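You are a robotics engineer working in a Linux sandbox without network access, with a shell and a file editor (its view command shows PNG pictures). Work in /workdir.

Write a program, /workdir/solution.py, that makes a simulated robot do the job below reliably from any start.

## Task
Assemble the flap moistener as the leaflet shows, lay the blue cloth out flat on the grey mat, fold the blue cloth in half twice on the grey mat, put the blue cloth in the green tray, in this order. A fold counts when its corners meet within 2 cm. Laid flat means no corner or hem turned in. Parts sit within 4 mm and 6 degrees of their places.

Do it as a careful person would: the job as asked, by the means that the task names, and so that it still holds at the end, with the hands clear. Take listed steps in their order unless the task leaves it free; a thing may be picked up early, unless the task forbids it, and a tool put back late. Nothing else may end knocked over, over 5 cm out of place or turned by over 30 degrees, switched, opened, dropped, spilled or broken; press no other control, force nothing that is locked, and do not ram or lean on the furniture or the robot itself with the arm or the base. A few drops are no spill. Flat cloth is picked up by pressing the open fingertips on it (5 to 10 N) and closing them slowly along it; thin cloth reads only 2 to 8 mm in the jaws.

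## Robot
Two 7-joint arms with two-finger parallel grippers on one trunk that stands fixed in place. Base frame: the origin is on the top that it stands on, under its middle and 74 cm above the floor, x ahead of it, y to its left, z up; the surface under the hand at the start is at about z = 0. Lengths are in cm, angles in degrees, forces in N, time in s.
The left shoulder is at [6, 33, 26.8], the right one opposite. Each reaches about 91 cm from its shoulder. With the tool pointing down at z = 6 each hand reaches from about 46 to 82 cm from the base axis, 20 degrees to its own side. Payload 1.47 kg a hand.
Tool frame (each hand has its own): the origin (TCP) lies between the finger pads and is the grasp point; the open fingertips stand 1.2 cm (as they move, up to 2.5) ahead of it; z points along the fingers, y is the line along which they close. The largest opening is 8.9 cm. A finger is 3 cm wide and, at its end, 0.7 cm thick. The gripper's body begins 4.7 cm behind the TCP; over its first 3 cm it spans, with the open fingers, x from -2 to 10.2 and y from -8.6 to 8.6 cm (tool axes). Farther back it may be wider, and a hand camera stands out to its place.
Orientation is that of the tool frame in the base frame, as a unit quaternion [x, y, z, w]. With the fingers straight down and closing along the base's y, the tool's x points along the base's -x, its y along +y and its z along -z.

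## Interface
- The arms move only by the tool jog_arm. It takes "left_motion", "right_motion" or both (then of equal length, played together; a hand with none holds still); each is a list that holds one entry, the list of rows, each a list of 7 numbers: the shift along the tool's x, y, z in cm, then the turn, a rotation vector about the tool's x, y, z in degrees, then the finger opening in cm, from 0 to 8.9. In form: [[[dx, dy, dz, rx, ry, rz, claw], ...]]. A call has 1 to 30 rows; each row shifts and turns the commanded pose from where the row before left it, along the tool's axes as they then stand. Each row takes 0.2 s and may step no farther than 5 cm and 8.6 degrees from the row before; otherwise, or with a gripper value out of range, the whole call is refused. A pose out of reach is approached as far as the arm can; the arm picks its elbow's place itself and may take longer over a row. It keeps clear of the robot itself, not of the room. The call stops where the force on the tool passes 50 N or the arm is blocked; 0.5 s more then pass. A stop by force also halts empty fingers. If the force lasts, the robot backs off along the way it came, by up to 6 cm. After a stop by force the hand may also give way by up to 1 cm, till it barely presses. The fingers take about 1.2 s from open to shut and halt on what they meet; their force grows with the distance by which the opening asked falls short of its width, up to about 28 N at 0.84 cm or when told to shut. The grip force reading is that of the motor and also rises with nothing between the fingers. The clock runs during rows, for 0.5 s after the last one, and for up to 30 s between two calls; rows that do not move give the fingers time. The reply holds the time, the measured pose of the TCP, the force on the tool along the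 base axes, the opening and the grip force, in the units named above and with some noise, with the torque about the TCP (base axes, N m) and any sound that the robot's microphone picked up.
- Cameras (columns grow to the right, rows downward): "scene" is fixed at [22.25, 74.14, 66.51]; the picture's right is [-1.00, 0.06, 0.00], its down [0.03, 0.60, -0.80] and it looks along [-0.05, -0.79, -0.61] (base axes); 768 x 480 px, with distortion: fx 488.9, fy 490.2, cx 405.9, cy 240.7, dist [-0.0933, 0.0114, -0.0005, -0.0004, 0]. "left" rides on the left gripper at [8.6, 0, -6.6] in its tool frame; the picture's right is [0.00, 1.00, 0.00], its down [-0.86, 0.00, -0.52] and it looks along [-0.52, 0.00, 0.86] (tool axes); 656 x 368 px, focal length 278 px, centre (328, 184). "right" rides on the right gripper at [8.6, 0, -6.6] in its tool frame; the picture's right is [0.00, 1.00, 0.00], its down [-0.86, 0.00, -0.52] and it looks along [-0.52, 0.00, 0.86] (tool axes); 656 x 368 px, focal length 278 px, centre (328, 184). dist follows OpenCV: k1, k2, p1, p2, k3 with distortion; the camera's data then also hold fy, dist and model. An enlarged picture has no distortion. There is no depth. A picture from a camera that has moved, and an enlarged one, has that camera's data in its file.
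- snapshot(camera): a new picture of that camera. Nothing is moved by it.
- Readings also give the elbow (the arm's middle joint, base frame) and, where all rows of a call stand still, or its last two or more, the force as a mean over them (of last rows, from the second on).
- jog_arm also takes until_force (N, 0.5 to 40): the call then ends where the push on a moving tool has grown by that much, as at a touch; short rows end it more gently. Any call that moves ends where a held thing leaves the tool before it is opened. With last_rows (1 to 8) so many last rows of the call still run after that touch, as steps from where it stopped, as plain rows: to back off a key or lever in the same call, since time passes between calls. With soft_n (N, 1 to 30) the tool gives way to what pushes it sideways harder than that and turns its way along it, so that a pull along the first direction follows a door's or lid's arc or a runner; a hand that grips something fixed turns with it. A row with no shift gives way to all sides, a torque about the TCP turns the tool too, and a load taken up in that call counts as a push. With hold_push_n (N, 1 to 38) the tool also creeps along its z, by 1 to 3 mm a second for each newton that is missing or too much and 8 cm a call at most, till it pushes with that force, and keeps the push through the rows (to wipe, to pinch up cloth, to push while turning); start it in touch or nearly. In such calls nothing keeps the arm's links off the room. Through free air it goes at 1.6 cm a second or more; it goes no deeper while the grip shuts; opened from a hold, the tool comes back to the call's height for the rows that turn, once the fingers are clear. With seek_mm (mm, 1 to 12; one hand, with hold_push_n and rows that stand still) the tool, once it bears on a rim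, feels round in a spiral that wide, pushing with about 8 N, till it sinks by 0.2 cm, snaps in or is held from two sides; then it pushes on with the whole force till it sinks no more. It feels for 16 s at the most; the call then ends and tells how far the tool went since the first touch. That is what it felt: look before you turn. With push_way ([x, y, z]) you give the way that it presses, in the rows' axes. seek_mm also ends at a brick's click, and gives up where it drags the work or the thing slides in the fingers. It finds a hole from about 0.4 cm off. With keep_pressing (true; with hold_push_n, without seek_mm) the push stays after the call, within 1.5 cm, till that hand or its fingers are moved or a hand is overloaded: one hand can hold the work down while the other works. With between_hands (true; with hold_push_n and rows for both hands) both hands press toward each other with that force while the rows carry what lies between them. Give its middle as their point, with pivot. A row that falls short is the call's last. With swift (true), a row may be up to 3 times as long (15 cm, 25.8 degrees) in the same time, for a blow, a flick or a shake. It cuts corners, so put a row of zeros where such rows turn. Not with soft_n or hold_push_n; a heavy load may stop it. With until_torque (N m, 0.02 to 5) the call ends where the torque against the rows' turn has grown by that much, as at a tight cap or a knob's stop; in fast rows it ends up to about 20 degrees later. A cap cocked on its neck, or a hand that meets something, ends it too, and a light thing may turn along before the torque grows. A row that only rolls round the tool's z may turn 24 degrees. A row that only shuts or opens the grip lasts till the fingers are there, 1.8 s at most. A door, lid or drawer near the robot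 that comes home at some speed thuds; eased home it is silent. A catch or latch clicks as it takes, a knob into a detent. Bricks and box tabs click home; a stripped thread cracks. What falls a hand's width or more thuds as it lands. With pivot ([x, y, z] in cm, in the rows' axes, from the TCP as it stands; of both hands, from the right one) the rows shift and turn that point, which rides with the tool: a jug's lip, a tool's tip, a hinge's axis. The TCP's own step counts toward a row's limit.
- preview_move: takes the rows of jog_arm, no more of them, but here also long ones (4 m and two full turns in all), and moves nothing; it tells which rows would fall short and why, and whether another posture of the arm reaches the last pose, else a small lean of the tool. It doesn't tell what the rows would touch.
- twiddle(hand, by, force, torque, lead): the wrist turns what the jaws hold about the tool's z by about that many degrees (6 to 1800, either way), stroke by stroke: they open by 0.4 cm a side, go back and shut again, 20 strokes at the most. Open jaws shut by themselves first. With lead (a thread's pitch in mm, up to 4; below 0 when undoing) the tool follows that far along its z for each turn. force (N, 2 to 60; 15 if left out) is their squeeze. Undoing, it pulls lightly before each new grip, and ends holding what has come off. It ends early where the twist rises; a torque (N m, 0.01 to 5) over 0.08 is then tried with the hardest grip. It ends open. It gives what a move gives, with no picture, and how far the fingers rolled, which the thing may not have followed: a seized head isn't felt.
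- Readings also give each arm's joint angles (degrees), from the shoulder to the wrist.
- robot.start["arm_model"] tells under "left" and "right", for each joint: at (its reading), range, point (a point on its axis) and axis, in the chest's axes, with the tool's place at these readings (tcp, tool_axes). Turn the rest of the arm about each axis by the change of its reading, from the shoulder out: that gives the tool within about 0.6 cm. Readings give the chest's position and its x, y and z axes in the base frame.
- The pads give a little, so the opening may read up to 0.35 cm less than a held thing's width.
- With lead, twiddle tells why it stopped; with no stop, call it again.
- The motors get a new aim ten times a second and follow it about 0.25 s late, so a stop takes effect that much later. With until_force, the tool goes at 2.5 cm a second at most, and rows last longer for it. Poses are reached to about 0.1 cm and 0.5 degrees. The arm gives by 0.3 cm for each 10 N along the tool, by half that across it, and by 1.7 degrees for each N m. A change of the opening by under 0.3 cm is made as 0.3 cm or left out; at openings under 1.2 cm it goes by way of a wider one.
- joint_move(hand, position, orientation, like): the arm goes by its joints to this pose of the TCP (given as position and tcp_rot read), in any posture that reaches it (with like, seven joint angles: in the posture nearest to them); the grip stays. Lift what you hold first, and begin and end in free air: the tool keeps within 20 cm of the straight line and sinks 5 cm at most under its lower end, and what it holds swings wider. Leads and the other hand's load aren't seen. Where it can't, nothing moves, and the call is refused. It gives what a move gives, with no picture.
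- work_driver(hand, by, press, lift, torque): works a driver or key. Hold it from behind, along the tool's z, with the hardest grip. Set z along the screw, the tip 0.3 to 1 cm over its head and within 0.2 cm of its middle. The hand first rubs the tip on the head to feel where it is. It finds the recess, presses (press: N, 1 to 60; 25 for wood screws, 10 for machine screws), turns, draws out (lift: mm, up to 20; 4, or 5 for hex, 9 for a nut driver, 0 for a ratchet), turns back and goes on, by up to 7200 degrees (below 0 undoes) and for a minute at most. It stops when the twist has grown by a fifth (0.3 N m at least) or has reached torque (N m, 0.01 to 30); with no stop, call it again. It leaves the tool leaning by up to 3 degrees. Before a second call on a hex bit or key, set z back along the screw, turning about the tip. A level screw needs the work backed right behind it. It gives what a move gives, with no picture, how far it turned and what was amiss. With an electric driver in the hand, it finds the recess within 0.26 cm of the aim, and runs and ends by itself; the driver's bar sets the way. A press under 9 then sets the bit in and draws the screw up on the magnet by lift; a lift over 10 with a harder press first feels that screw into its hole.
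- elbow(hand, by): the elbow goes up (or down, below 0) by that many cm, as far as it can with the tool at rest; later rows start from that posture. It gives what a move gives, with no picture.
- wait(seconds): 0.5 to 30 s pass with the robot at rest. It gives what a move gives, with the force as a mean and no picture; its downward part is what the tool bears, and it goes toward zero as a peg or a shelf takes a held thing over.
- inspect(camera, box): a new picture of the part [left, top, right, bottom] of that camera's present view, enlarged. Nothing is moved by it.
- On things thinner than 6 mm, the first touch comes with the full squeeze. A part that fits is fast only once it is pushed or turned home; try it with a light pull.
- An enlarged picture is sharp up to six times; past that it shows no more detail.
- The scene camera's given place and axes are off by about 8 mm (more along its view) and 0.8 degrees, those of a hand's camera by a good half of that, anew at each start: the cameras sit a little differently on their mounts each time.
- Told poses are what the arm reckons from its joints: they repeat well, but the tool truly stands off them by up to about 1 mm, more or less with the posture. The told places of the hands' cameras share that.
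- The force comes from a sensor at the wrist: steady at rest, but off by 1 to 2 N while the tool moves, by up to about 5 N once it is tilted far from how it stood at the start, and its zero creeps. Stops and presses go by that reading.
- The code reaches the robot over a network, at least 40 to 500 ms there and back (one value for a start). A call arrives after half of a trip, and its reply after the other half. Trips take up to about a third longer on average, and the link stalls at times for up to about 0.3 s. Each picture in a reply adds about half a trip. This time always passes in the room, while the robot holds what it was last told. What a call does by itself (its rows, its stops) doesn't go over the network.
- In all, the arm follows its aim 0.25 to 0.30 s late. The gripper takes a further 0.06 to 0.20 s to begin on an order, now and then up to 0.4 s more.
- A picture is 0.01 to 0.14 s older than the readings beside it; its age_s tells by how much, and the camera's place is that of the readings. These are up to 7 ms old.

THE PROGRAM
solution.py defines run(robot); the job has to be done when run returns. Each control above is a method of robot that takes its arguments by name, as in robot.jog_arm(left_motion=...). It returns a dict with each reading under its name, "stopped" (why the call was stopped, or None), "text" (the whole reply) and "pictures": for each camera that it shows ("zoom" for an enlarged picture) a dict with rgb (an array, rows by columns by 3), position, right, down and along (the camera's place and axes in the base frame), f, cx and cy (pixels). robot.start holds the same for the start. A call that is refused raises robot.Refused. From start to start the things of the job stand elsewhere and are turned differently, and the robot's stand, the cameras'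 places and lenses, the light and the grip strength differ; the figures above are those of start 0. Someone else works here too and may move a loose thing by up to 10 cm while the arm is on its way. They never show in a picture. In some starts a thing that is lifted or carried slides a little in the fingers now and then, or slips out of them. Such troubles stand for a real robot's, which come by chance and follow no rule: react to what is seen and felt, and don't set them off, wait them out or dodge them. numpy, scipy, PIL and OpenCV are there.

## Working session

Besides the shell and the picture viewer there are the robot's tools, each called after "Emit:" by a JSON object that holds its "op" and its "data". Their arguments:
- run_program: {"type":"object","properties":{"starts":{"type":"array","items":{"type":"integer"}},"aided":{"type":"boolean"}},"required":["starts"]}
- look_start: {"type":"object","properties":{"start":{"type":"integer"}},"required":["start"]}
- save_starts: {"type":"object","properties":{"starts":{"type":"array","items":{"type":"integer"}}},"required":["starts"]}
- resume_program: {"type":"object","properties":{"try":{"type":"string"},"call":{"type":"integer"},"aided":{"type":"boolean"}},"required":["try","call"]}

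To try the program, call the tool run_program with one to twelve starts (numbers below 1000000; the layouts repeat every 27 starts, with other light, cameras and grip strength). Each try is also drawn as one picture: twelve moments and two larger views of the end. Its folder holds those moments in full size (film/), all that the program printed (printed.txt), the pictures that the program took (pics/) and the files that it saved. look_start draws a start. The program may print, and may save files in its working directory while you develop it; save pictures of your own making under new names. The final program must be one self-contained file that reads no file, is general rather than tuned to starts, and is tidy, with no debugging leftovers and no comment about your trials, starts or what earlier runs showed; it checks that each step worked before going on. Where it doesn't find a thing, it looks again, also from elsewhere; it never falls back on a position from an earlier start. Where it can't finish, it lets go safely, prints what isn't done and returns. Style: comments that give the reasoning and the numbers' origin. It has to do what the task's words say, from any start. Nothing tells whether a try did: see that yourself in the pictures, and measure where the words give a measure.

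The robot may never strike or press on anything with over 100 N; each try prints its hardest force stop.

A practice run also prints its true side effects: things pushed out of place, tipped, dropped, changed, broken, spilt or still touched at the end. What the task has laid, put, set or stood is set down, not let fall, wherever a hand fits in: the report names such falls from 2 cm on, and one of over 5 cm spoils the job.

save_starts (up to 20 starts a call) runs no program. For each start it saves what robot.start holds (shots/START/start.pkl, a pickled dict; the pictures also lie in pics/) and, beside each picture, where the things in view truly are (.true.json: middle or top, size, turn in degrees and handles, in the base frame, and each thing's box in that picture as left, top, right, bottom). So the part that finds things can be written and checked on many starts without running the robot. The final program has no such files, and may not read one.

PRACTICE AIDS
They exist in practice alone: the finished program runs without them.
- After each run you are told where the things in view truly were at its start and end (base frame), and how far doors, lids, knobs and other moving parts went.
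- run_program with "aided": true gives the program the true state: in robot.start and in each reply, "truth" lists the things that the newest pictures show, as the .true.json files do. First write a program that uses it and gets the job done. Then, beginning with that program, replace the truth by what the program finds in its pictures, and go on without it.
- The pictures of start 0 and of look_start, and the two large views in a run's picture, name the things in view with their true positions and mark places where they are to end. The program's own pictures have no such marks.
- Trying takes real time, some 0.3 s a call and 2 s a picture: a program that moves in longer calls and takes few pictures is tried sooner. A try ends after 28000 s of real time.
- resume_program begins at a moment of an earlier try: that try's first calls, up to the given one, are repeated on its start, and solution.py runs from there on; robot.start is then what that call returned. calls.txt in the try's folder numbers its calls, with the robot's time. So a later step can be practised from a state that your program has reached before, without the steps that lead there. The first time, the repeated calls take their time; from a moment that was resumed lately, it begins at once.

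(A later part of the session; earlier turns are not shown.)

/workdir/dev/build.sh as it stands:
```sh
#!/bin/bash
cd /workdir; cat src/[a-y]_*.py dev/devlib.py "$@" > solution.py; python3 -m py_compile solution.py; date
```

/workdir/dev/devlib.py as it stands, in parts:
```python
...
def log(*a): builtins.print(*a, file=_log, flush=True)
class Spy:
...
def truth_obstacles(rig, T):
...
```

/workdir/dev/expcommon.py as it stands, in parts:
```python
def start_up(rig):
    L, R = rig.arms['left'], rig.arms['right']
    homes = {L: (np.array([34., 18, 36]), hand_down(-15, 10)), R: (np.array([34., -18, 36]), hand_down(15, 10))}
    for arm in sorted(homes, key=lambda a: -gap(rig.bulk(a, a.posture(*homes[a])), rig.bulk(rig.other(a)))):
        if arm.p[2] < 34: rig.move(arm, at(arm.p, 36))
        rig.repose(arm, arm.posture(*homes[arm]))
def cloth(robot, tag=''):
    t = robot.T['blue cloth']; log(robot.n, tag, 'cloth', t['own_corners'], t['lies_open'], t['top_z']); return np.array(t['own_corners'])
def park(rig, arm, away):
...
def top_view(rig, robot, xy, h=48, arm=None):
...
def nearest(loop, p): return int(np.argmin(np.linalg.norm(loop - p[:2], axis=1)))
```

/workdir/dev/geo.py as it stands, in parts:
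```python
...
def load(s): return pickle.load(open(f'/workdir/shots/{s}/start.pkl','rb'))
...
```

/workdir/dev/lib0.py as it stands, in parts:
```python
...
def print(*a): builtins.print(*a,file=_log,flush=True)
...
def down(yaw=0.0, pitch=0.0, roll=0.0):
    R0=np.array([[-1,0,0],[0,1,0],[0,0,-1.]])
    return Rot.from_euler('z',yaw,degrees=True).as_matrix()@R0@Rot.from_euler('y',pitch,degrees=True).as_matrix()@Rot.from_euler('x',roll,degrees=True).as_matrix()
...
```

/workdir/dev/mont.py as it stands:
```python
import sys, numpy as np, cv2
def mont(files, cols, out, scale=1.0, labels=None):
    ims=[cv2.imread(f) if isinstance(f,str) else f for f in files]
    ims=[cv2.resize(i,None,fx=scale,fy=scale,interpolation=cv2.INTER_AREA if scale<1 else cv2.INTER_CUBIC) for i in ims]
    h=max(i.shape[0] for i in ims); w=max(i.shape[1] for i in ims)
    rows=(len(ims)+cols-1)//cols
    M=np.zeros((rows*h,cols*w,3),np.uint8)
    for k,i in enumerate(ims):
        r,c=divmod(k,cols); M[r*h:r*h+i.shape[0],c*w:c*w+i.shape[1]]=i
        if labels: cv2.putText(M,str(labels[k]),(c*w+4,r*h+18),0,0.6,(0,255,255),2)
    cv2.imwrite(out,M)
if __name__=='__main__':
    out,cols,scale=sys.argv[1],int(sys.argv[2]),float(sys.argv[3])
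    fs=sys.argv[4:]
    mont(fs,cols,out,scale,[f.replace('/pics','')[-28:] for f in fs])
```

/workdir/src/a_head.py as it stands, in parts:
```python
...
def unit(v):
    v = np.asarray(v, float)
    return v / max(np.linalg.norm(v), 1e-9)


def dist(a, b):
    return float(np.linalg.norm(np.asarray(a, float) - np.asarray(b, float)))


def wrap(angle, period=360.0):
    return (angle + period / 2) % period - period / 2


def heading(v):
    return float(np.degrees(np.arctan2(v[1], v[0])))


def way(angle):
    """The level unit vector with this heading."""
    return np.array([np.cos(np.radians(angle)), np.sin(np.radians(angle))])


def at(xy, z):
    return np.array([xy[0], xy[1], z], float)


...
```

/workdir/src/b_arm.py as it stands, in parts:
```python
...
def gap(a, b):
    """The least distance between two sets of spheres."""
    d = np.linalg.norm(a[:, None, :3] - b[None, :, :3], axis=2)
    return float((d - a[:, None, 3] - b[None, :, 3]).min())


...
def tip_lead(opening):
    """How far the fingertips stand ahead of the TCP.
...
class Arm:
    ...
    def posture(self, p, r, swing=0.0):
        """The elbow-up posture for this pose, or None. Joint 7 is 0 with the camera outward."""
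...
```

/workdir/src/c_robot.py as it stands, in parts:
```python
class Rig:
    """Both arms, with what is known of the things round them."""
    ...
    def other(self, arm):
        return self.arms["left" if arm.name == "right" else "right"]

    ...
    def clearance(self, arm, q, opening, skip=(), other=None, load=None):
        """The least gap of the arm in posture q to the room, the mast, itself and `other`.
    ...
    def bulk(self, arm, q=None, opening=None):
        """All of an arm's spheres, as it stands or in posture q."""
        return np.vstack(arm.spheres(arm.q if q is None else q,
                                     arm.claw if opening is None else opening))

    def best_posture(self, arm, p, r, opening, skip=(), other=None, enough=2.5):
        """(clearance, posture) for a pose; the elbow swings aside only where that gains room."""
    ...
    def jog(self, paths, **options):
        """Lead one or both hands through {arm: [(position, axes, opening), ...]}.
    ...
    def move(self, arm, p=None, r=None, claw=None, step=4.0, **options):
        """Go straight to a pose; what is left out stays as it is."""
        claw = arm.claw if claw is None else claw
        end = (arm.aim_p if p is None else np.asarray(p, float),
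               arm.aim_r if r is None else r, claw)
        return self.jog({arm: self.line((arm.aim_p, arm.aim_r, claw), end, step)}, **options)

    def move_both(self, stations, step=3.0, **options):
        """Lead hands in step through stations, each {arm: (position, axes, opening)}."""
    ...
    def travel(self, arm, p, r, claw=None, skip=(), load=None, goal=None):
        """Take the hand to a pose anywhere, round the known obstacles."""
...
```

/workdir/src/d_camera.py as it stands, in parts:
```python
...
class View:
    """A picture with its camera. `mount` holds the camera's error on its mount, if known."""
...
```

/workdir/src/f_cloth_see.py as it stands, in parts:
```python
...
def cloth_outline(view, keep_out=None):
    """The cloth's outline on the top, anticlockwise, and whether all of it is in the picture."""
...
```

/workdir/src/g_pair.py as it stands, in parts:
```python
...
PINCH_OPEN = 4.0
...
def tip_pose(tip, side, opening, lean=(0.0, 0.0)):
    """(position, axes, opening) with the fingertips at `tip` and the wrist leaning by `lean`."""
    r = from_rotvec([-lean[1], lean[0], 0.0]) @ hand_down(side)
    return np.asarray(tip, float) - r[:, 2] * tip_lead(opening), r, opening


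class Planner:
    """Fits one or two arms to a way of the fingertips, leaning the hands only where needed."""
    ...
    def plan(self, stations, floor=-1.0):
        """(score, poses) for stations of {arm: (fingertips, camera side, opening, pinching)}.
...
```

```bash
cd /workdir; for s in 1 10 13 23; do echo == $s; cat runs/010_start$s/log.txt | cut -c1-250; tail -n 5 runs/010_start$s/spy.txt | cut -c1-420; done; sed -n 12,22p runs/010_start10/spy.txt | cut -c1-400
```

```text
== 1
7 top cloth [[20.6, 22.4, 0.1], [25.5, 10.9, 0.2], [22.1, 20.7, 4.4], [19.8, 28.8, 0.1]] 0.22 6.5
plan -0.6753509121500729 (array([21.3, 11. ]), 180, 31, 90.0, 0, 180) 0.428305135
pinch left [22.66 26.39  2.95] 0.33
9 13 18.8 joint_move {} L0 p[22.53, 26.48, 9.19] f[-0.2, 0.0, -0.1] o3.96 q[34, -29, 1, 167, -12, 63, 156]
10 14 19.9 jog_arm {} L2 p[22.44, 26.44, 3.14] f[-0.1, 0.1, 0.2] o3.96 q[31, -14, 2, 170, -16, 46, 160]
11 17 21.1 jog_arm {'until_force': 3} L6 p[22.48, 26.43, 2.92] f[-0.2, 0.1, 1.2] o3.96 q[31, -14, 2, 170, -16, 45, 160] stopped in row 3 (left hand): the force on the tool changed by as much as was asked; the commanded pose now lies on the row's line, as far along as the tool got
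12 31 27.1 jog_arm {'hold_push_n': 7} L11 p[22.66, 26.39, 2.95] f[0.6, 1.1, 9.0] o0.33 q[31, -14, 3, 170, -17, 45, 161]
13 45 32.5 jog_arm {} R26 p[27.97, 13.49, 33.77] f[1.0, -1.0, -2.4] o3.99 q[34, -4, 21, 109, 24, 64, 115] stops so far: 1 stopped in row 22 (left hand): the arm was blocked (arm near the other arm); the commanded pose is now the measured one
== 10
9 top cloth [[30.1, 22.6, 0.9], [30.6, 11.4, 0.2], [27.6, 20.2, 3.1], [32.0, 29.0, 0.1]] 0.2 7.6
plan 0.21027115639980748 (array([41.3, 11. ]), 0, 29, 90.00000000000001, 0, 0) 0.5522261869999999
pinch left [32.27 28.34  3.06] 0.15
pinch right [35.44 14.95  2.8 ] 0.85
stretched None 36.88634300081239 [-0.1 -0.8  0.2] [ 0.  -0.1 -0.1] 0.0 0.25
20 hang cloth [[17.3, -0.8, 0.1], [15.1, -10.1, 13.5], [7.5, -7.5, 22.6], [16.3, -5.9, 3.7]] 0.12 30.9
lay -0.203298413687919
17 79 50.9 jog_arm {'hold_push_n': 7} R11 p[35.44, 14.95, 2.8] f[0.3, -0.6, 7.8] o0.85 q[46, 30, 10, 115, 8, 26, -55]
18 89 54.1 jog_arm {} L13 p[12.68, 20.44, 32.29] f[0.2, -0.6, -0.3] o0.0 q[13, -71, 8, 146, 21, 110, 112] R13 p[12.14, 1.99, 31.97] f[0.3, 0.2, -0.1] o0.25 q[67, -24, 10, 124, 3, 79, -13]
19 97 58.5 jog_arm {'until_force': 3} L19 p[12.67, 29.88, 32.37] f[-0.1, -0.8, 0.2] o0.0 q[13, -75, -7, 146, 5, 116, 103] R19 p[12.1, -7.39, 32.03] f[0.0, -0.1, -0.1] o0.25 q[67, -42, 6, 137, 4, 85, -18]
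20 98  snapshot {'camera': 'scene'}
21 100 59.6 jog_arm {} L23 p[12.68, 29.79, 31.83] f[-0.2, -0.9, 0.3] o0.0 q[13, -75, -5, 147, 4, 116, 104] R23 p[12.11, -7.38, 30.17] f[0.1, -0.1, -0.1] o0.25 q[67, -43, 6, 140, 4, 82, -18] left hand out of reach, approached as far as the arm can: row 1 (row 1: the arm would meet the robot's body; short by 1.4 cm and 5.0 degrees)
== 13
9 top cloth [[21.4, 24.4, 0.4], [24.5, 12.3, 0.2], [22.0, 21.9, 4.5], [22.3, 32.1, 0.1]] 0.22 6.5
plan -0.2287986276869317 (array([41.3, 11. ]), 0, 29, 90.0, 0, 180) 0.21250249499999996
pinch left [23.61 28.84  2.98] 0.68
11 15 23.6 joint_move {} L0 p[23.42, 28.87, 9.17] f[0.9, 0.3, 0.1] o4.03 q[31, -32, 0, 169, -17, 62, 150]
12 17 24.8 jog_arm {} L2 p[23.56, 28.89, 3.23] f[0.7, 0.3, 0.3] o4.03 q[28, -16, 0, 171, -22, 45, 156]
13 20 26.2 jog_arm {'until_force': 3} L6 p[23.48, 28.87, 2.9] f[0.1, 0.5, 1.7] o4.03 q[27, -16, 0, 172, -23, 44, 156] stopped in row 3 (left hand): the force on the tool changed by as much as was asked; the commanded pose now lies on the row's line, as far along as the tool got
14 42 35.6 jog_arm {'hold_push_n': 7} L11 p[23.61, 28.84, 2.98] f[1.0, 1.2, 8.2] o0.68 q[27, -16, 1, 172, -23, 44, 156]
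15 57 41.5 jog_arm {} R27 p[27.79, 15.96, 32.95] f[0.3, 0.0, -1.4] o3.96 q[35, -1, 23, 107, 21, 59, 122] the left wrist leant on something, up to 4 N stops so far: 1 stopped in row 23 (left hand): the arm was blocked (arm near the other arm); the commanded pose is now the measured one
== 23
8 top cloth [[23.8, 23.4, 1.0], [26.3, 12.1, 0.2], [24.0, 23.7, 5.5], [24.5, 33.7, 0.1]] 0.24 6.4
plan 1.0100582838707777 (array([21.3, 11. ]), 180, 31, 90.0, 180, 180) 0.38518274500000005
pinch left [24.92 31.38  2.89] 0.24
9 12 18.4 jog_arm {} L9 p[24.7, 31.35, 9.12] f[0.4, -0.5, 0.1] o4.01 q[38, -34, -14, 170, -29, 63, -30]
10 14 19.9 jog_arm {} L2 p[24.74, 31.36, 3.17] f[0.6, -0.8, 0.0] o4.03 q[36, -18, -16, 172, -35, 45, -24]
11 17 21.3 jog_arm {'until_force': 3} L6 p[24.75, 31.33, 2.92] f[0.8, -0.7, 0.8] o4.03 q[36, -17, -16, 172, -35, 44, -24] stopped in row 3 (left hand): the force on the tool changed by as much as was asked; the commanded pose now lies on the row's line, as far along as the tool got
12 25 26.0 jog_arm {'hold_push_n': 7} L11 p[24.92, 31.38, 2.89] f[1.5, -0.5, 6.1] o0.24 q[35, -17, -16, 172, -35, 44, -24]
13 35 31.4 jog_arm {} R18 p[28.92, 16.07, 17.64] f[-0.1, -0.2, 0.2] o3.96 q[38, 7, 22, 123, 24, 34, 116] right hand out of reach, approached as far as the arm can: row 16 (row 16: the arm would meet the other arm; short by 0.9 cm and 0.0 degrees)
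12 17 21.2 jog_arm {'until_force': 3} L6 p[31.98, 28.38, 3.0] f[-0.2, -0.5, 1.4] o4.0 q[15, -12, -14, 170, 55, 24, 52] stopped in row 3 (left hand): the force on the tool changed by as much as was asked; the commanded pose now lies on the row's line, as far along as the tool got
13 39 34.0 jog_arm {'hold_push_n': 7} L11 p[32.27, 28.34, 3.06] f[1.2, -1.3, 7.9] o0.15 q[15, -11, -14, 170, 55, 24, 52]
14 47 38.4 jog_arm {} R15 p[35.36, 14.67, 9.48] f[0.5, 0.2, -0.1] o4.0 q[46, 21, 10, 114, 8, 35, -54]
15 51 40.2 jog_arm {} R2 p[35.29, 14.76, 3.57] f[0.6, 0.0, 0.4] o4.0 q[46, 28, 10, 115, 8, 27, -54]
16 55 41.9 jog_arm {'until_force': 3} R7 p[35.37, 14.83, 2.71] f[0.4, -0.4, 1.1] o4.0 q[46, 30, 10, 115, 8, 26, -55] stopped in row 6 (right hand): the force on the tool changed by as much as was asked; the commanded pose now lies on the row's line, as far along as the tool got
17 79 50.9 jog_arm {'hold_push_n': 7} R11 p[35.44, 14.95, 2.8] f[0.3, -0.6, 7.8] o0.85 q[46, 30, 10, 115, 8, 26, -55]
18 89 54.1 jog_arm {} L13 p[12.68, 20.44, 32.29] f[0.2, -0.6, -0.3] o0.0 q[13, -71, 8, 146, 21, 110, 112] R13 p[12.14, 1.99, 31.97] f[0.3, 0.2, -0.1] o0.25 q[67, -24, 10, 124, 3, 79, -13]
19 97 58.5 jog_arm {'until_force': 3} L19 p[12.67, 29.88, 32.37] f[-0.1, -0.8, 0.2] o0.0 q[13, -75, -7, 146, 5, 116, 103] R19 p[12.1, -7.39, 32.03] f[0.0, -0.1, -0.1] o0.25 q[67, -42, 6, 137, 4, 85, -18]
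20 98  snapshot {'camera': 'scene'}
21 100 59.6 jog_arm {} L23 p[12.68, 29.79, 31.83] f[-0.2, -0.9, 0.3] o0.0 q[13, -75, -5, 147, 4, 116, 104] R23 p[12.11, -7.38, 30.17] f[0.1, -0.1, -0.1] o0.25 q[67, -43, 6, 140, 4, 82, -18] left hand out of reach, approached as far as the arm can: row 1 (row 1: the arm would meet the robot's body; short by 1.4 cm and 5.0 degrees)
```

View /workdir/runs/010_start10/film.png

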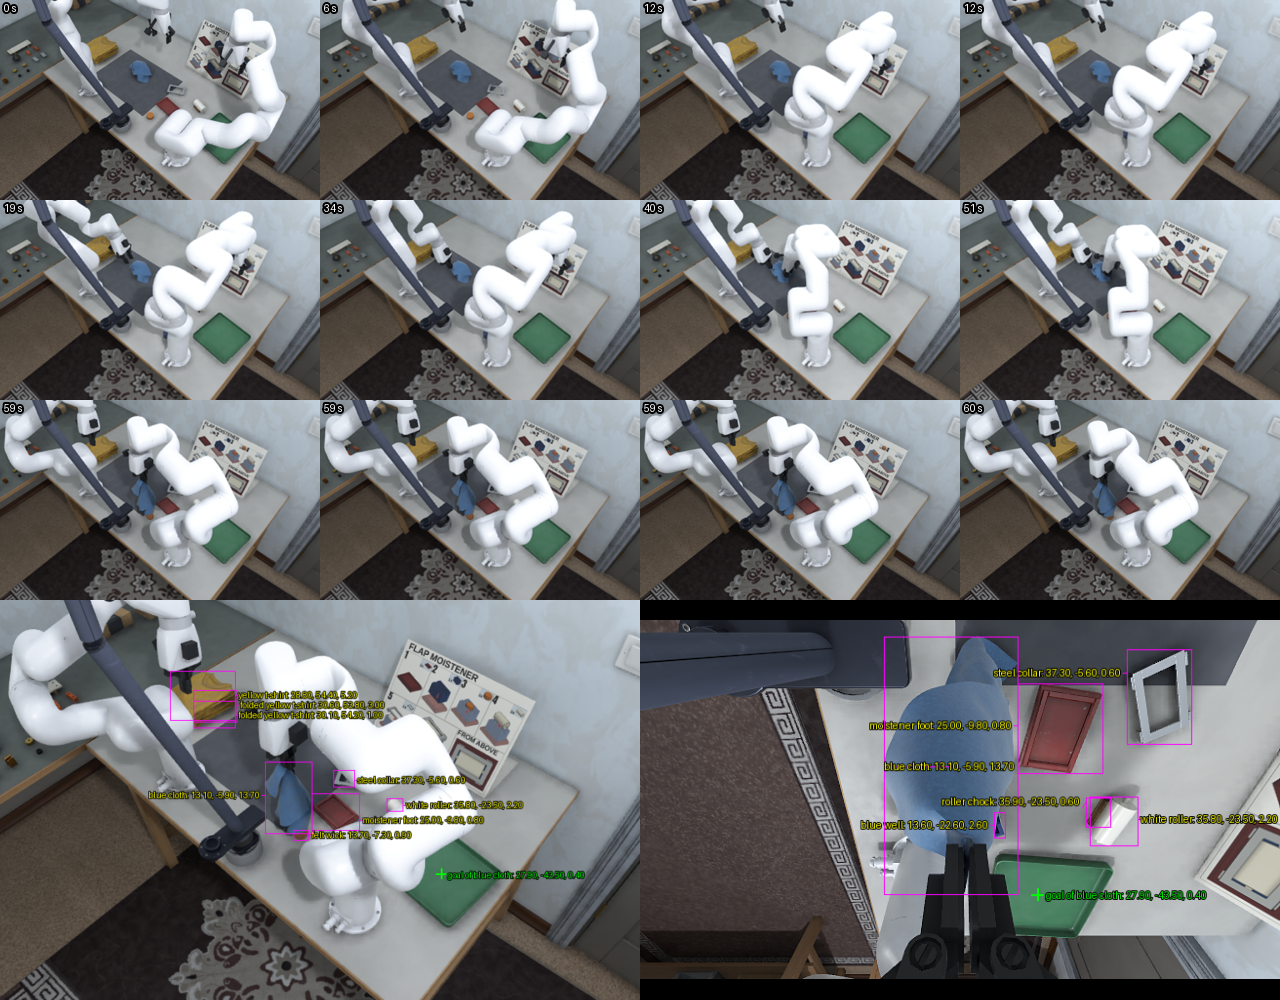

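```bash
cd /workdir/dev; cat > chk.py <<'E'
from tops import *
st=pickle.load(open('../shots/1/start.pkl','rb'))
class Rb: start=st
rig=Rig(Rb); L,R=rig.arms['left'],rig.arms['right']
def near(ql,qr,ol=0,orr=4):
    a=rig.bulk(L,np.array(ql,float),ol); b=rig.bulk(R,np.array(qr,float),orr)
    d=np.linalg.norm(a[:,None,:3]-b[None,:,:3],axis=2)-a[:,None,3]-b[None,:,3]; i,j=np.unravel_index(d.argmin(),d.shape)
    f=lambda i:L.link_of[i] if i<len(L.link_of) else 'h%d'%(i-len(L.link_of))
    print(round(d.min(),2),f(i),f(j),a[i].round(1),b[j].round(1))
if __name__=='__main__':
    near([31,-14,3,170,-17,45,161],[34,-4,21,109,24,64,115])
    near([27,-16,1,172,-23,44,156],[35,-1,23,107,21,59,122])
    near([35,-17,-16,172,-35,44,-24],[38,7,22,123,24,34,116])
    print(rig.clearance(L,np.array([13,-75,-5,147,4,116,104.]),0), L.limits)
E
python3 chk.py
```

```text
2.4 6 h19 [26.6 17.2 25.9  4.2] [25.9 14.  32.   0.4]
1.96 6 h19 [26.8 19.4 25.8  4.2] [26.5 17.  31.9  0.4]
0.52 6 h7 [27.7 21.7 26.1  4.2] [30.1 15.8 29.6  2.6]
0.7782659069946156 [[-175.  175.]
 [-116.  118.]
 [-175.  175.]
 [  -3.  181.]
 [-175.  175.]
 [ -95.  178.]
 [-175.  175.]]
```

```bash
cd /workdir; cat > dev/exp5.py <<'E'
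def tips(arm): return arm.p + arm.r[:, 2] * tip_lead(arm.opening)
def side_of(arm): r = arm.aim_r; return heading(r[:2, 0] + np.array([-r[1, 1], r[0, 1]]))
def look(rig, robot, tag='top'):
    v = top_view(rig, robot, np.array(robot.T['blue cloth']['centre'][:2])); oc = cloth(robot, tag); return oc, cloth_outline(v)[0]
def do_pinch(rig, arm, pose):
    p, r, o = pose
    rig.move(arm, p + [0, 0, 1.0], r, o)
    rig.move(arm, p - [0, 0, 0.8], step=0.3, until_force=3)
    rig.jog({arm: [(arm.aim_p, arm.aim_r, c) for c in [o] + list(np.linspace(o, 0, 6))]}, hold_push_n=7)
    log('pinch', arm.name, arm.p, arm.opening)
def tease(rig, robot, xy, axis, C, hang=33):
    pl = Planner(rig); best = None; L, R = rig.arms['left'], rig.arms['right']
    for arm, f in ((L, 90), (R, -90)):
        for s0 in (axis + 90, axis - 90):
            for s1 in (f, f + 180):
                s1 = s0 + wrap(s1 - s0); a, b = C - way(f) * 21, C + way(f) * 13
                st = [(at(xy, 0), s0, PINCH_OPEN, True), (at(xy, 12), s0, 0, False), (at((xy + a) / 2, 28), (s0 + s1) / 2, 0, False), (at(a, hang + 4), s1, 0, False), (at(a + way(f) * 13, hang - 6), s1, 0, False), (at(b, 9), s1, 0, False)]
                x = pl.plan([{arm: s} for s in st])
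                if x and (best is None or x[0] - abs(s1 - s0) / 200 > best[0]): best = (x[0] - abs(s1 - s0) / 200, arm, x[1], f)
    _, arm, poses, f = best; log('tease', arm.name, best[0]); park(rig, rig.other(arm), C - way(f) * 10)
    p, r, o = poses[0][arm]; rig.travel(arm, p + [0, 0, 7], r, o); do_pinch(rig, arm, poses[0][arm])
    rig.move_both(poses[1:4], step=4); rig.move_both(poses[4:], step=3)
    B = rig.other(arm); T = C - way(f) * 15; opts = []
    for side in (f, f + 180):
        p, r, o = tip_pose(at(T + way(side) * (2 if side != f else -4), 22), side, PINCH_OPEN); room, q = rig.best_posture(B, p, r, o, (), rig.bulk(arm))
        if q is not None: opts.append((min(room, 3) - abs(q[6]) / 100, side, p, r))
    _, side, p, r = max(opts); rig.travel(B, p, r, PINCH_OPEN)
    v = View(robot.snapshot(camera=B.name)['pictures'][B.name]); oc = cloth(robot, 'trail'); loop = cloth_outline(v)[0]
    n = int(np.argmax(np.linalg.norm(loop - tips(arm)[:2], axis=1))); N = len(loop); d = unit(unit(loop[(n + 15) % N] - loop[n]) + unit(loop[(n - 15) % N] - loop[n]))
    Q = loop[n] + 2.2 * d; log('Q', Q)
    do_pinch(rig, B, tip_pose(at(Q, 0), side, PINCH_OPEN))
def stretch_lay(rig, robot, C, phi, D, H=30):
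    L, R = rig.arms['left'], rig.arms['right']; pl = Planner(rig); h = 90
    a, b = tips(L), tips(R); h0 = heading(a - b); d0 = dist(a, b); m0 = (a + b)[:2] / 2
    fl, fr = side_of(L) - h0, side_of(R) - h0
    def st(m, h, d, z): return {L: (at(m + way(h) * d / 2, z), h + fl, 0, False), R: (at(m - way(h) * d / 2, z), h + fr, 0, False)}
    E = C + way(phi) * D / 2; run = D + 7; S = E - way(phi) * run; d1 = min(d0 - 1.5, 22); dh = wrap(h - h0)
    x = pl.plan([st(m0, h0, d1, 10), st((m0 + S) / 2, h0 + dh / 2, d1, 22), st(S, h, d1, H)], -5); log('lift', x[0])
    rig.move_both(x[1], step=4)
    w = at(way(h), 0); n = int((37 - d1) / 1.0)
    why = rig.jog({a: [(a.aim_p + s * w * 0.5 * (i + 1), a.aim_r, 0) for i in range(n)] for a, s in ((L, 1), (R, -1))}, until_force=3)
    d = dist(tips(L), tips(R)); log('stretched', bool(why), d, L.force, R.force, L.opening, R.opening); d -= 0.8
    robot.snapshot(camera='scene'); cloth(robot, 'hang')
    path = [(run, D + 2.5), (run - 10, D - 4), (3, 2.0), (0, 0.7)]
    x = pl.plan([st(E - way(phi) * s, h, d, z) for s, z in path], -5); log('lay', x[0])
    rig.move_both(x[1], step=2)
    log('laid', L.opening, R.opening, L.force, R.force)
    rig.jog({a: [(a.aim_p, a.aim_r, 4)] for a in (L, R)})
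    rig.move_both([{a: (a.aim_p + [0, 0, 9], a.aim_r, 4) for a in (L, R)}])
def pinch_pair(rig, P, Q):
    L, R = rig.arms['left'], rig.arms['right']; pl = Planner(rig); best = None
    for a, b in ((P, Q), (Q, P)):
        h0 = heading(a - b)
        for fl, fr in ((0, 180), (0, 0), (180, 180), (180, 0)):
            w = way(h0) * 4
            x = pl.plan([{L: (at(a + w, 9), h0 + fl, PINCH_OPEN, False), R: (at(b - w, 9), h0 + fr, PINCH_OPEN, False)}, {L: (at(a, 0), h0 + fl, PINCH_OPEN, True), R: (at(b, 0), h0 + fr, PINCH_OPEN, True)}])
            if x and (best is None or x[0] - abs(wrap(h0 - 90)) / 100 > best[0]): best = (x[0] - abs(wrap(h0 - 90)) / 100, x[1], fl, fr)
    log('pair', best[0], best[2:]); hover, down = best[1]
    order = sorted((L, R), key=lambda a: -gap(rig.bulk(a, a.posture(*hover[a][:2])), rig.bulk(rig.other(a))))
    for arm in order: rig.travel(arm, *hover[arm])
    for arm in order: do_pinch(rig, arm, down[arm])
def run(robot):
    robot = Spy(robot); rig = Rig(robot); start_up(rig); L, R = rig.arms['left'], rig.arms['right']
    for c in ('left', 'right'): robot.snapshot(camera=c)
    truth_obstacles(rig, robot.T); C = np.array([33., 10])
    oc, loop = look(rig, robot)
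    n = nearest(loop, oc[1]); N = len(loop); c = loop.mean(axis=0)
    m = (n + 25) % N; t = unit(loop[(m + 5) % N] - loop[(m - 5) % N]); P = loop[m] + 1.4 * np.array([-t[1], t[0]])
    tease(rig, robot, P, heading(t), C)
    stretch_lay(rig, robot, C, 180, 20)
    for k in range(2):
        oc, loop = look(rig, robot)
        if k == 1: break
        c = oc[:, :2].mean(axis=0); out = [dist(loop[nearest(loop, o)], o[:2]) for o in oc]
        pairs = [(dist(oc[i, :2], oc[(i + 1) % 4, :2]) - 5 * (out[i] + out[(i + 1) % 4]), i) for i in range(4)]; log(np.array(out), np.array(pairs)[:, 0])
        i = max(pairs)[1]; a, b = oc[i, :2], oc[(i + 1) % 4, :2]; t = unit(b - a); nn = np.array([-t[1], t[0]]); nn *= np.sign(nn @ (loop.mean(axis=0) - a))
        pinch_pair(rig, a + 1.5 * t + 2.4 * nn, b - 1.5 * t + 2.4 * nn)
        stretch_lay(rig, robot, C, 180, 23)
E
cat >> dev/devlib.py <<'E'
def guarded(f):
    def run(robot):
        try: f(robot)
        except Exception as e:
            import traceback; log(traceback.format_exc()[-900:]); print('EXC', repr(e)[:100])
    return run
E
echo 'run = guarded(run)' > dev/tail.py
dev/build.sh dev/expcommon.py dev/exp5.py dev/tail.py
```

```text
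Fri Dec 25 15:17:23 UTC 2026
```

Emit:
{"op": "run_program", "data": {"starts": [1,10,13,23], "aided": true}}

```text
start 1: the program ran to its end; ended at 70 s after 31 calls; force stops 1, the hardest at 50 N; side effects: none; picture: runs/011_start1/film.png
truly, at the start (base frame, cm): moistener foot middle [19.8, -6.2, 0.8], turned -89.0 degrees; blue well middle [42.1, -23.9, 2.6], turned -5.0 degrees; felt wick middle [42.5, -6.4, 0.9], turned 162.0 degrees; white roller middle [27.7, -20.9, 2.2], turned -4.0 degrees; steel collar middle [14.1, -21.6, 0.6], turned -102.0 degrees; blue cloth middle [25.2, 21.4, 2.3], its own corners [[20.6, 22.4, 0.1], [25.5, 10.9, 0.2], [22.1, 20.7, 4.4], [19.8, 28.8, 0.1]], 22% lying open; grey mat top [28.3, 19.0, 0.0], turned -90.0 degrees; green tray top [26.7, -42.4, 0.4], turned -93.0 degrees; roller chock middle [27.9, -20.9, 0.6], turned -94.0 degrees; moistener leaflet middle [62.1, -18.4, 13.3], turned -82.0 degrees; green tray middle [26.7, -42.4, 1.1], turned -93.0 degrees
truly, at the end (base frame, cm): moistener foot middle [19.8, -6.2, 0.8], turned -89.0 degrees; blue well middle [42.1, -23.9, 2.6], turned -5.0 degrees; felt wick middle [42.5, -6.4, 0.9], turned 162.0 degrees; white roller middle [27.7, -20.9, 2.2], turned -4.0 degrees; steel collar middle [14.1, -21.6, 0.6], turned -102.0 degrees; blue cloth middle [24.7, 21.1, 1.7], its own corners [[19.9, 22.0, 0.1], [23.9, 10.1, 0.2], [24.4, 21.8, 3.9], [18.3, 29.8, 0.1]], 29% lying open; grey mat top [28.3, 19.0, 0.0], turned -90.0 degrees; green tray top [26.7, -42.4, 0.4], turned -93.0 degrees; yellow t-shirt middle [28.8, 54.4, 5.2], its own corners (two of the hem, then the upper outer ends) [[38.5, 57.5, 4.9], [38.2, 51.0, 5.5],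 [31.6, 48.8, 5.0], [31.0, 60.0, 5.0]], the middle of its top edge [38.7, 54.5, 4.7], 28% lying open; folded yellow t-shirt middle [30.6, 53.8, 3.0], turned -89.0 degrees; folded yellow t-shirt middle [30.1, 54.2, 1.0], turned -91.0 degrees
EXC TypeError("'NoneType' object is not subscriptable")

start 10: the program ran to its end; ended at 125 s after 49 calls; force stops 1, the hardest at 50 N; side effects: none; picture: runs/011_start10/film.png
truly, at the start (base frame, cm): moistener foot middle [25.0, -9.8, 0.8], turned -98.0 degrees; felt wick middle [13.7, -7.3, 0.9], turned 178.0 degrees; white roller middle [35.8, -23.5, 2.2], turned -15.0 degrees; steel collar middle [37.3, -5.6, 0.6], turned 117.0 degrees; blue cloth middle [34.1, 21.0, 2.4], its own corners [[30.1, 22.6, 0.9], [30.6, 11.4, 0.2], [27.6, 20.2, 3.1], [32.0, 29.0, 0.1]], 20% lying open; grey mat top [28.3, 19.0, 0.0], turned -90.0 degrees; roller chock middle [35.9, -23.5, 0.6], turned -105.0 degrees; moistener leaflet middle [66.6, -17.5, 13.3], turned -91.0 degrees; green tray middle [27.9, -43.5, 1.1], turned -96.0 degrees; light switch rocker middle [77.4, -56.0, 45.3], turned to 7.0 degrees (shut -7.0, open 7.0)
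truly, at the end (base frame, cm): moistener foot middle [24.4, -9.7, 0.8], turned -97.0 degrees; blue well middle [13.6, -22.6, 2.6], turned 20.0 degrees; felt wick middle [13.7, -7.3, 0.9], turned 178.0 degrees; white roller middle [35.8, -23.5, 2.2], turned -16.0 degrees; steel collar middle [37.3, -5.6, 0.6], turned 117.0 degrees; blue cloth middle [26.8, 4.9, 0.8], its own corners [[20.6, 23.2, 1.1], [37.4, 2.4, 0.1], [30.4, -7.3, 1.5], [33.1, 9.3, 0.5]], 40% lying open; grey mat top [28.3, 19.0, 0.0], turned -90.0 degrees; green tray top [27.9, -43.5, 0.4], turned -96.0 degrees; yellow t-shirt middle [28.8, 54.4, 5.2], its own corners (two of the hem, then the upper outer ends) [[38.5, 57.5, 4.9], [38.2, 51.0, 5.5], [31.6, 48.9, 5.0], [30.9, 60.0, 5.0]], the middle of its top edge [38.7, 54.5, 4.7], 28% lying open; folded yellow t-shirt middle [30.6, 53.8, 3.0], turned -89.0 degrees; folded yellow t-shirt middle [30.1, 54.2, 1.0], turned -91.0 degrees
truly, parts that move: light switch rocker turns from -7 (shut) to 7 (open) degrees: 7 at the start, 7 to 7 on the way, 7 at the end

start 13: the program ran to its end; ended at 112 s after 40 calls; force stops 1, the hardest at 71 N; side effects: blotting cloth is still touched; picture: runs/011_start13/film.png
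truly, at the start (base frame, cm): moistener foot middle [11.2, -6.9, 0.8], turned -97.0 degrees; blue well middle [21.1, -21.2, 2.6], turned -96.0 degrees; felt wick middle [6.6, -19.4, 0.9], turned 94.0 degrees; white roller middle [28.4, -27.7, 2.2], turned -5.0 degrees; steel collar middle [36.2, -7.3, 0.6], turned 14.0 degrees; blue cloth middle [25.8, 22.7, 2.3], its own corners [[21.4, 24.4, 0.4], [24.5, 12.3, 0.2], [22.0, 21.9, 4.5], [22.3, 32.1, 0.1]], 22% lying open; grey mat top [28.3, 19.0, 0.0], turned -90.0 degrees; green tray top [34.4, -45.7, 0.4], turned -90.0 degrees; green tray middle [34.4, -45.7, 1.1], turned -90.0 degrees; roller chock middle [28.6, -27.7, 0.6], turned -96.0 degrees; moistener leaflet middle [63.9, -14.8, 13.3], turned -88.0 degrees
truly, at the end (base frame, cm): moistener foot middle [11.2, -6.9, 0.8], turned -97.0 degrees; blue well middle [21.1, -21.2, 2.6], turned -96.0 degrees; felt wick middle [6.6, -19.4, 0.9], turned 94.0 degrees; white roller middle [28.4, -27.7, 2.2], turned -5.0 degrees; steel collar middle [36.2, -7.3, 0.6], turned 14.0 degrees; blue cloth middle [37.7, 28.3, 0.8], its own corners [[49.8, 26.8, 0.2], [39.1, 20.3, 0.1], [19.6, 25.6, 0.1], [46.9, 24.3, 0.6]], 32% lying open; grey mat top [28.3, 19.0, 0.0], turned -90.0 degrees; green tray top [34.4, -45.7, 0.4], turned -90.0 degrees; folded yellow t-shirt middle [30.6, 53.8, 3.0], turned -89.0 degrees; yellow t-shirt middle [28.8, 54.4, 5.2], its own corners (two of the hem, then the upper outer ends) [[38.5, 57.5, 4.9], [38.2, 51.0, 5.5], [31.6, 48.8, 5.0], [31.0, 60.0, 5.0]], the middle of its top edge [38.7, 54.5, 4.7], 28% lying open; folded yellow t-shirt middle [30.1, 54.2, 1.0], turned -91.0 degrees
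EXC TypeError("'NoneType' object is not subscriptable")

start 23: the program ran to its end; ended at 124 s after 49 calls; force stops 0; side effects: none; picture: runs/011_start23/film.png
truly, at the start (base frame, cm): moistener foot middle [16.4, -10.3, 0.8], turned -79.0 degrees; blue well middle [18.7, -26.7, 2.6], turned 178.0 degrees; felt wick middle [28.8, -12.5, 0.9], turned 130.0 degrees; white roller middle [32.9, -23.1, 2.2], turned -3.0 degrees; steel collar middle [40.0, -10.8, 0.6], turned -140.0 degrees; blue cloth middle [27.6, 22.7, 2.5], its own corners [[23.8, 23.4, 1.0], [26.3, 12.1, 0.2], [24.0, 23.7, 5.5], [24.5, 33.7, 0.1]], 24% lying open; grey mat top [28.3, 19.0, 0.0], turned -90.0 degrees; green tray top [31.5, -43.7, 0.4], turned -93.0 degrees; roller chock middle [33.1, -23.1, 0.6], turned -93.0 degrees; moistener leaflet middle [63.1, -15.7, 13.3], turned -80.0 degrees; green tray middle [31.5, -43.7, 1.1], turned -93.0 degrees
truly, at the end (base frame, cm): moistener foot middle [16.4, -10.3, 0.8], turned -79.0 degrees; blue well middle [18.7, -26.7, 2.6], turned 178.0 degrees; felt wick middle [28.8, -12.5, 0.9], turned 130.0 degrees; white roller middle [32.9, -23.1, 2.2], turned -3.0 degrees; steel collar middle [40.0, -10.8, 0.6], turned -140.0 degrees; blue cloth middle [29.2, 7.7, 0.4], its own corners [[42.3, -6.8, 1.6], [40.3, 21.5, 0.5], [23.6, 22.6, 0.2], [24.7, -3.0, 0.2]], 75% lying open; grey mat top [28.3, 19.0, 0.0], turned -90.0 degrees; green tray top [31.5, -43.7, 0.4], turned -93.0 degrees; green tray middle [31.5, -43.7, 1.1], turned -93.0 degrees; roller chock middle [33.1, -23.1, 0.6], turned -93.0 degrees; moistener leaflet middle [63.1, -15.7, 13.3], turned -80.0 degrees
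```

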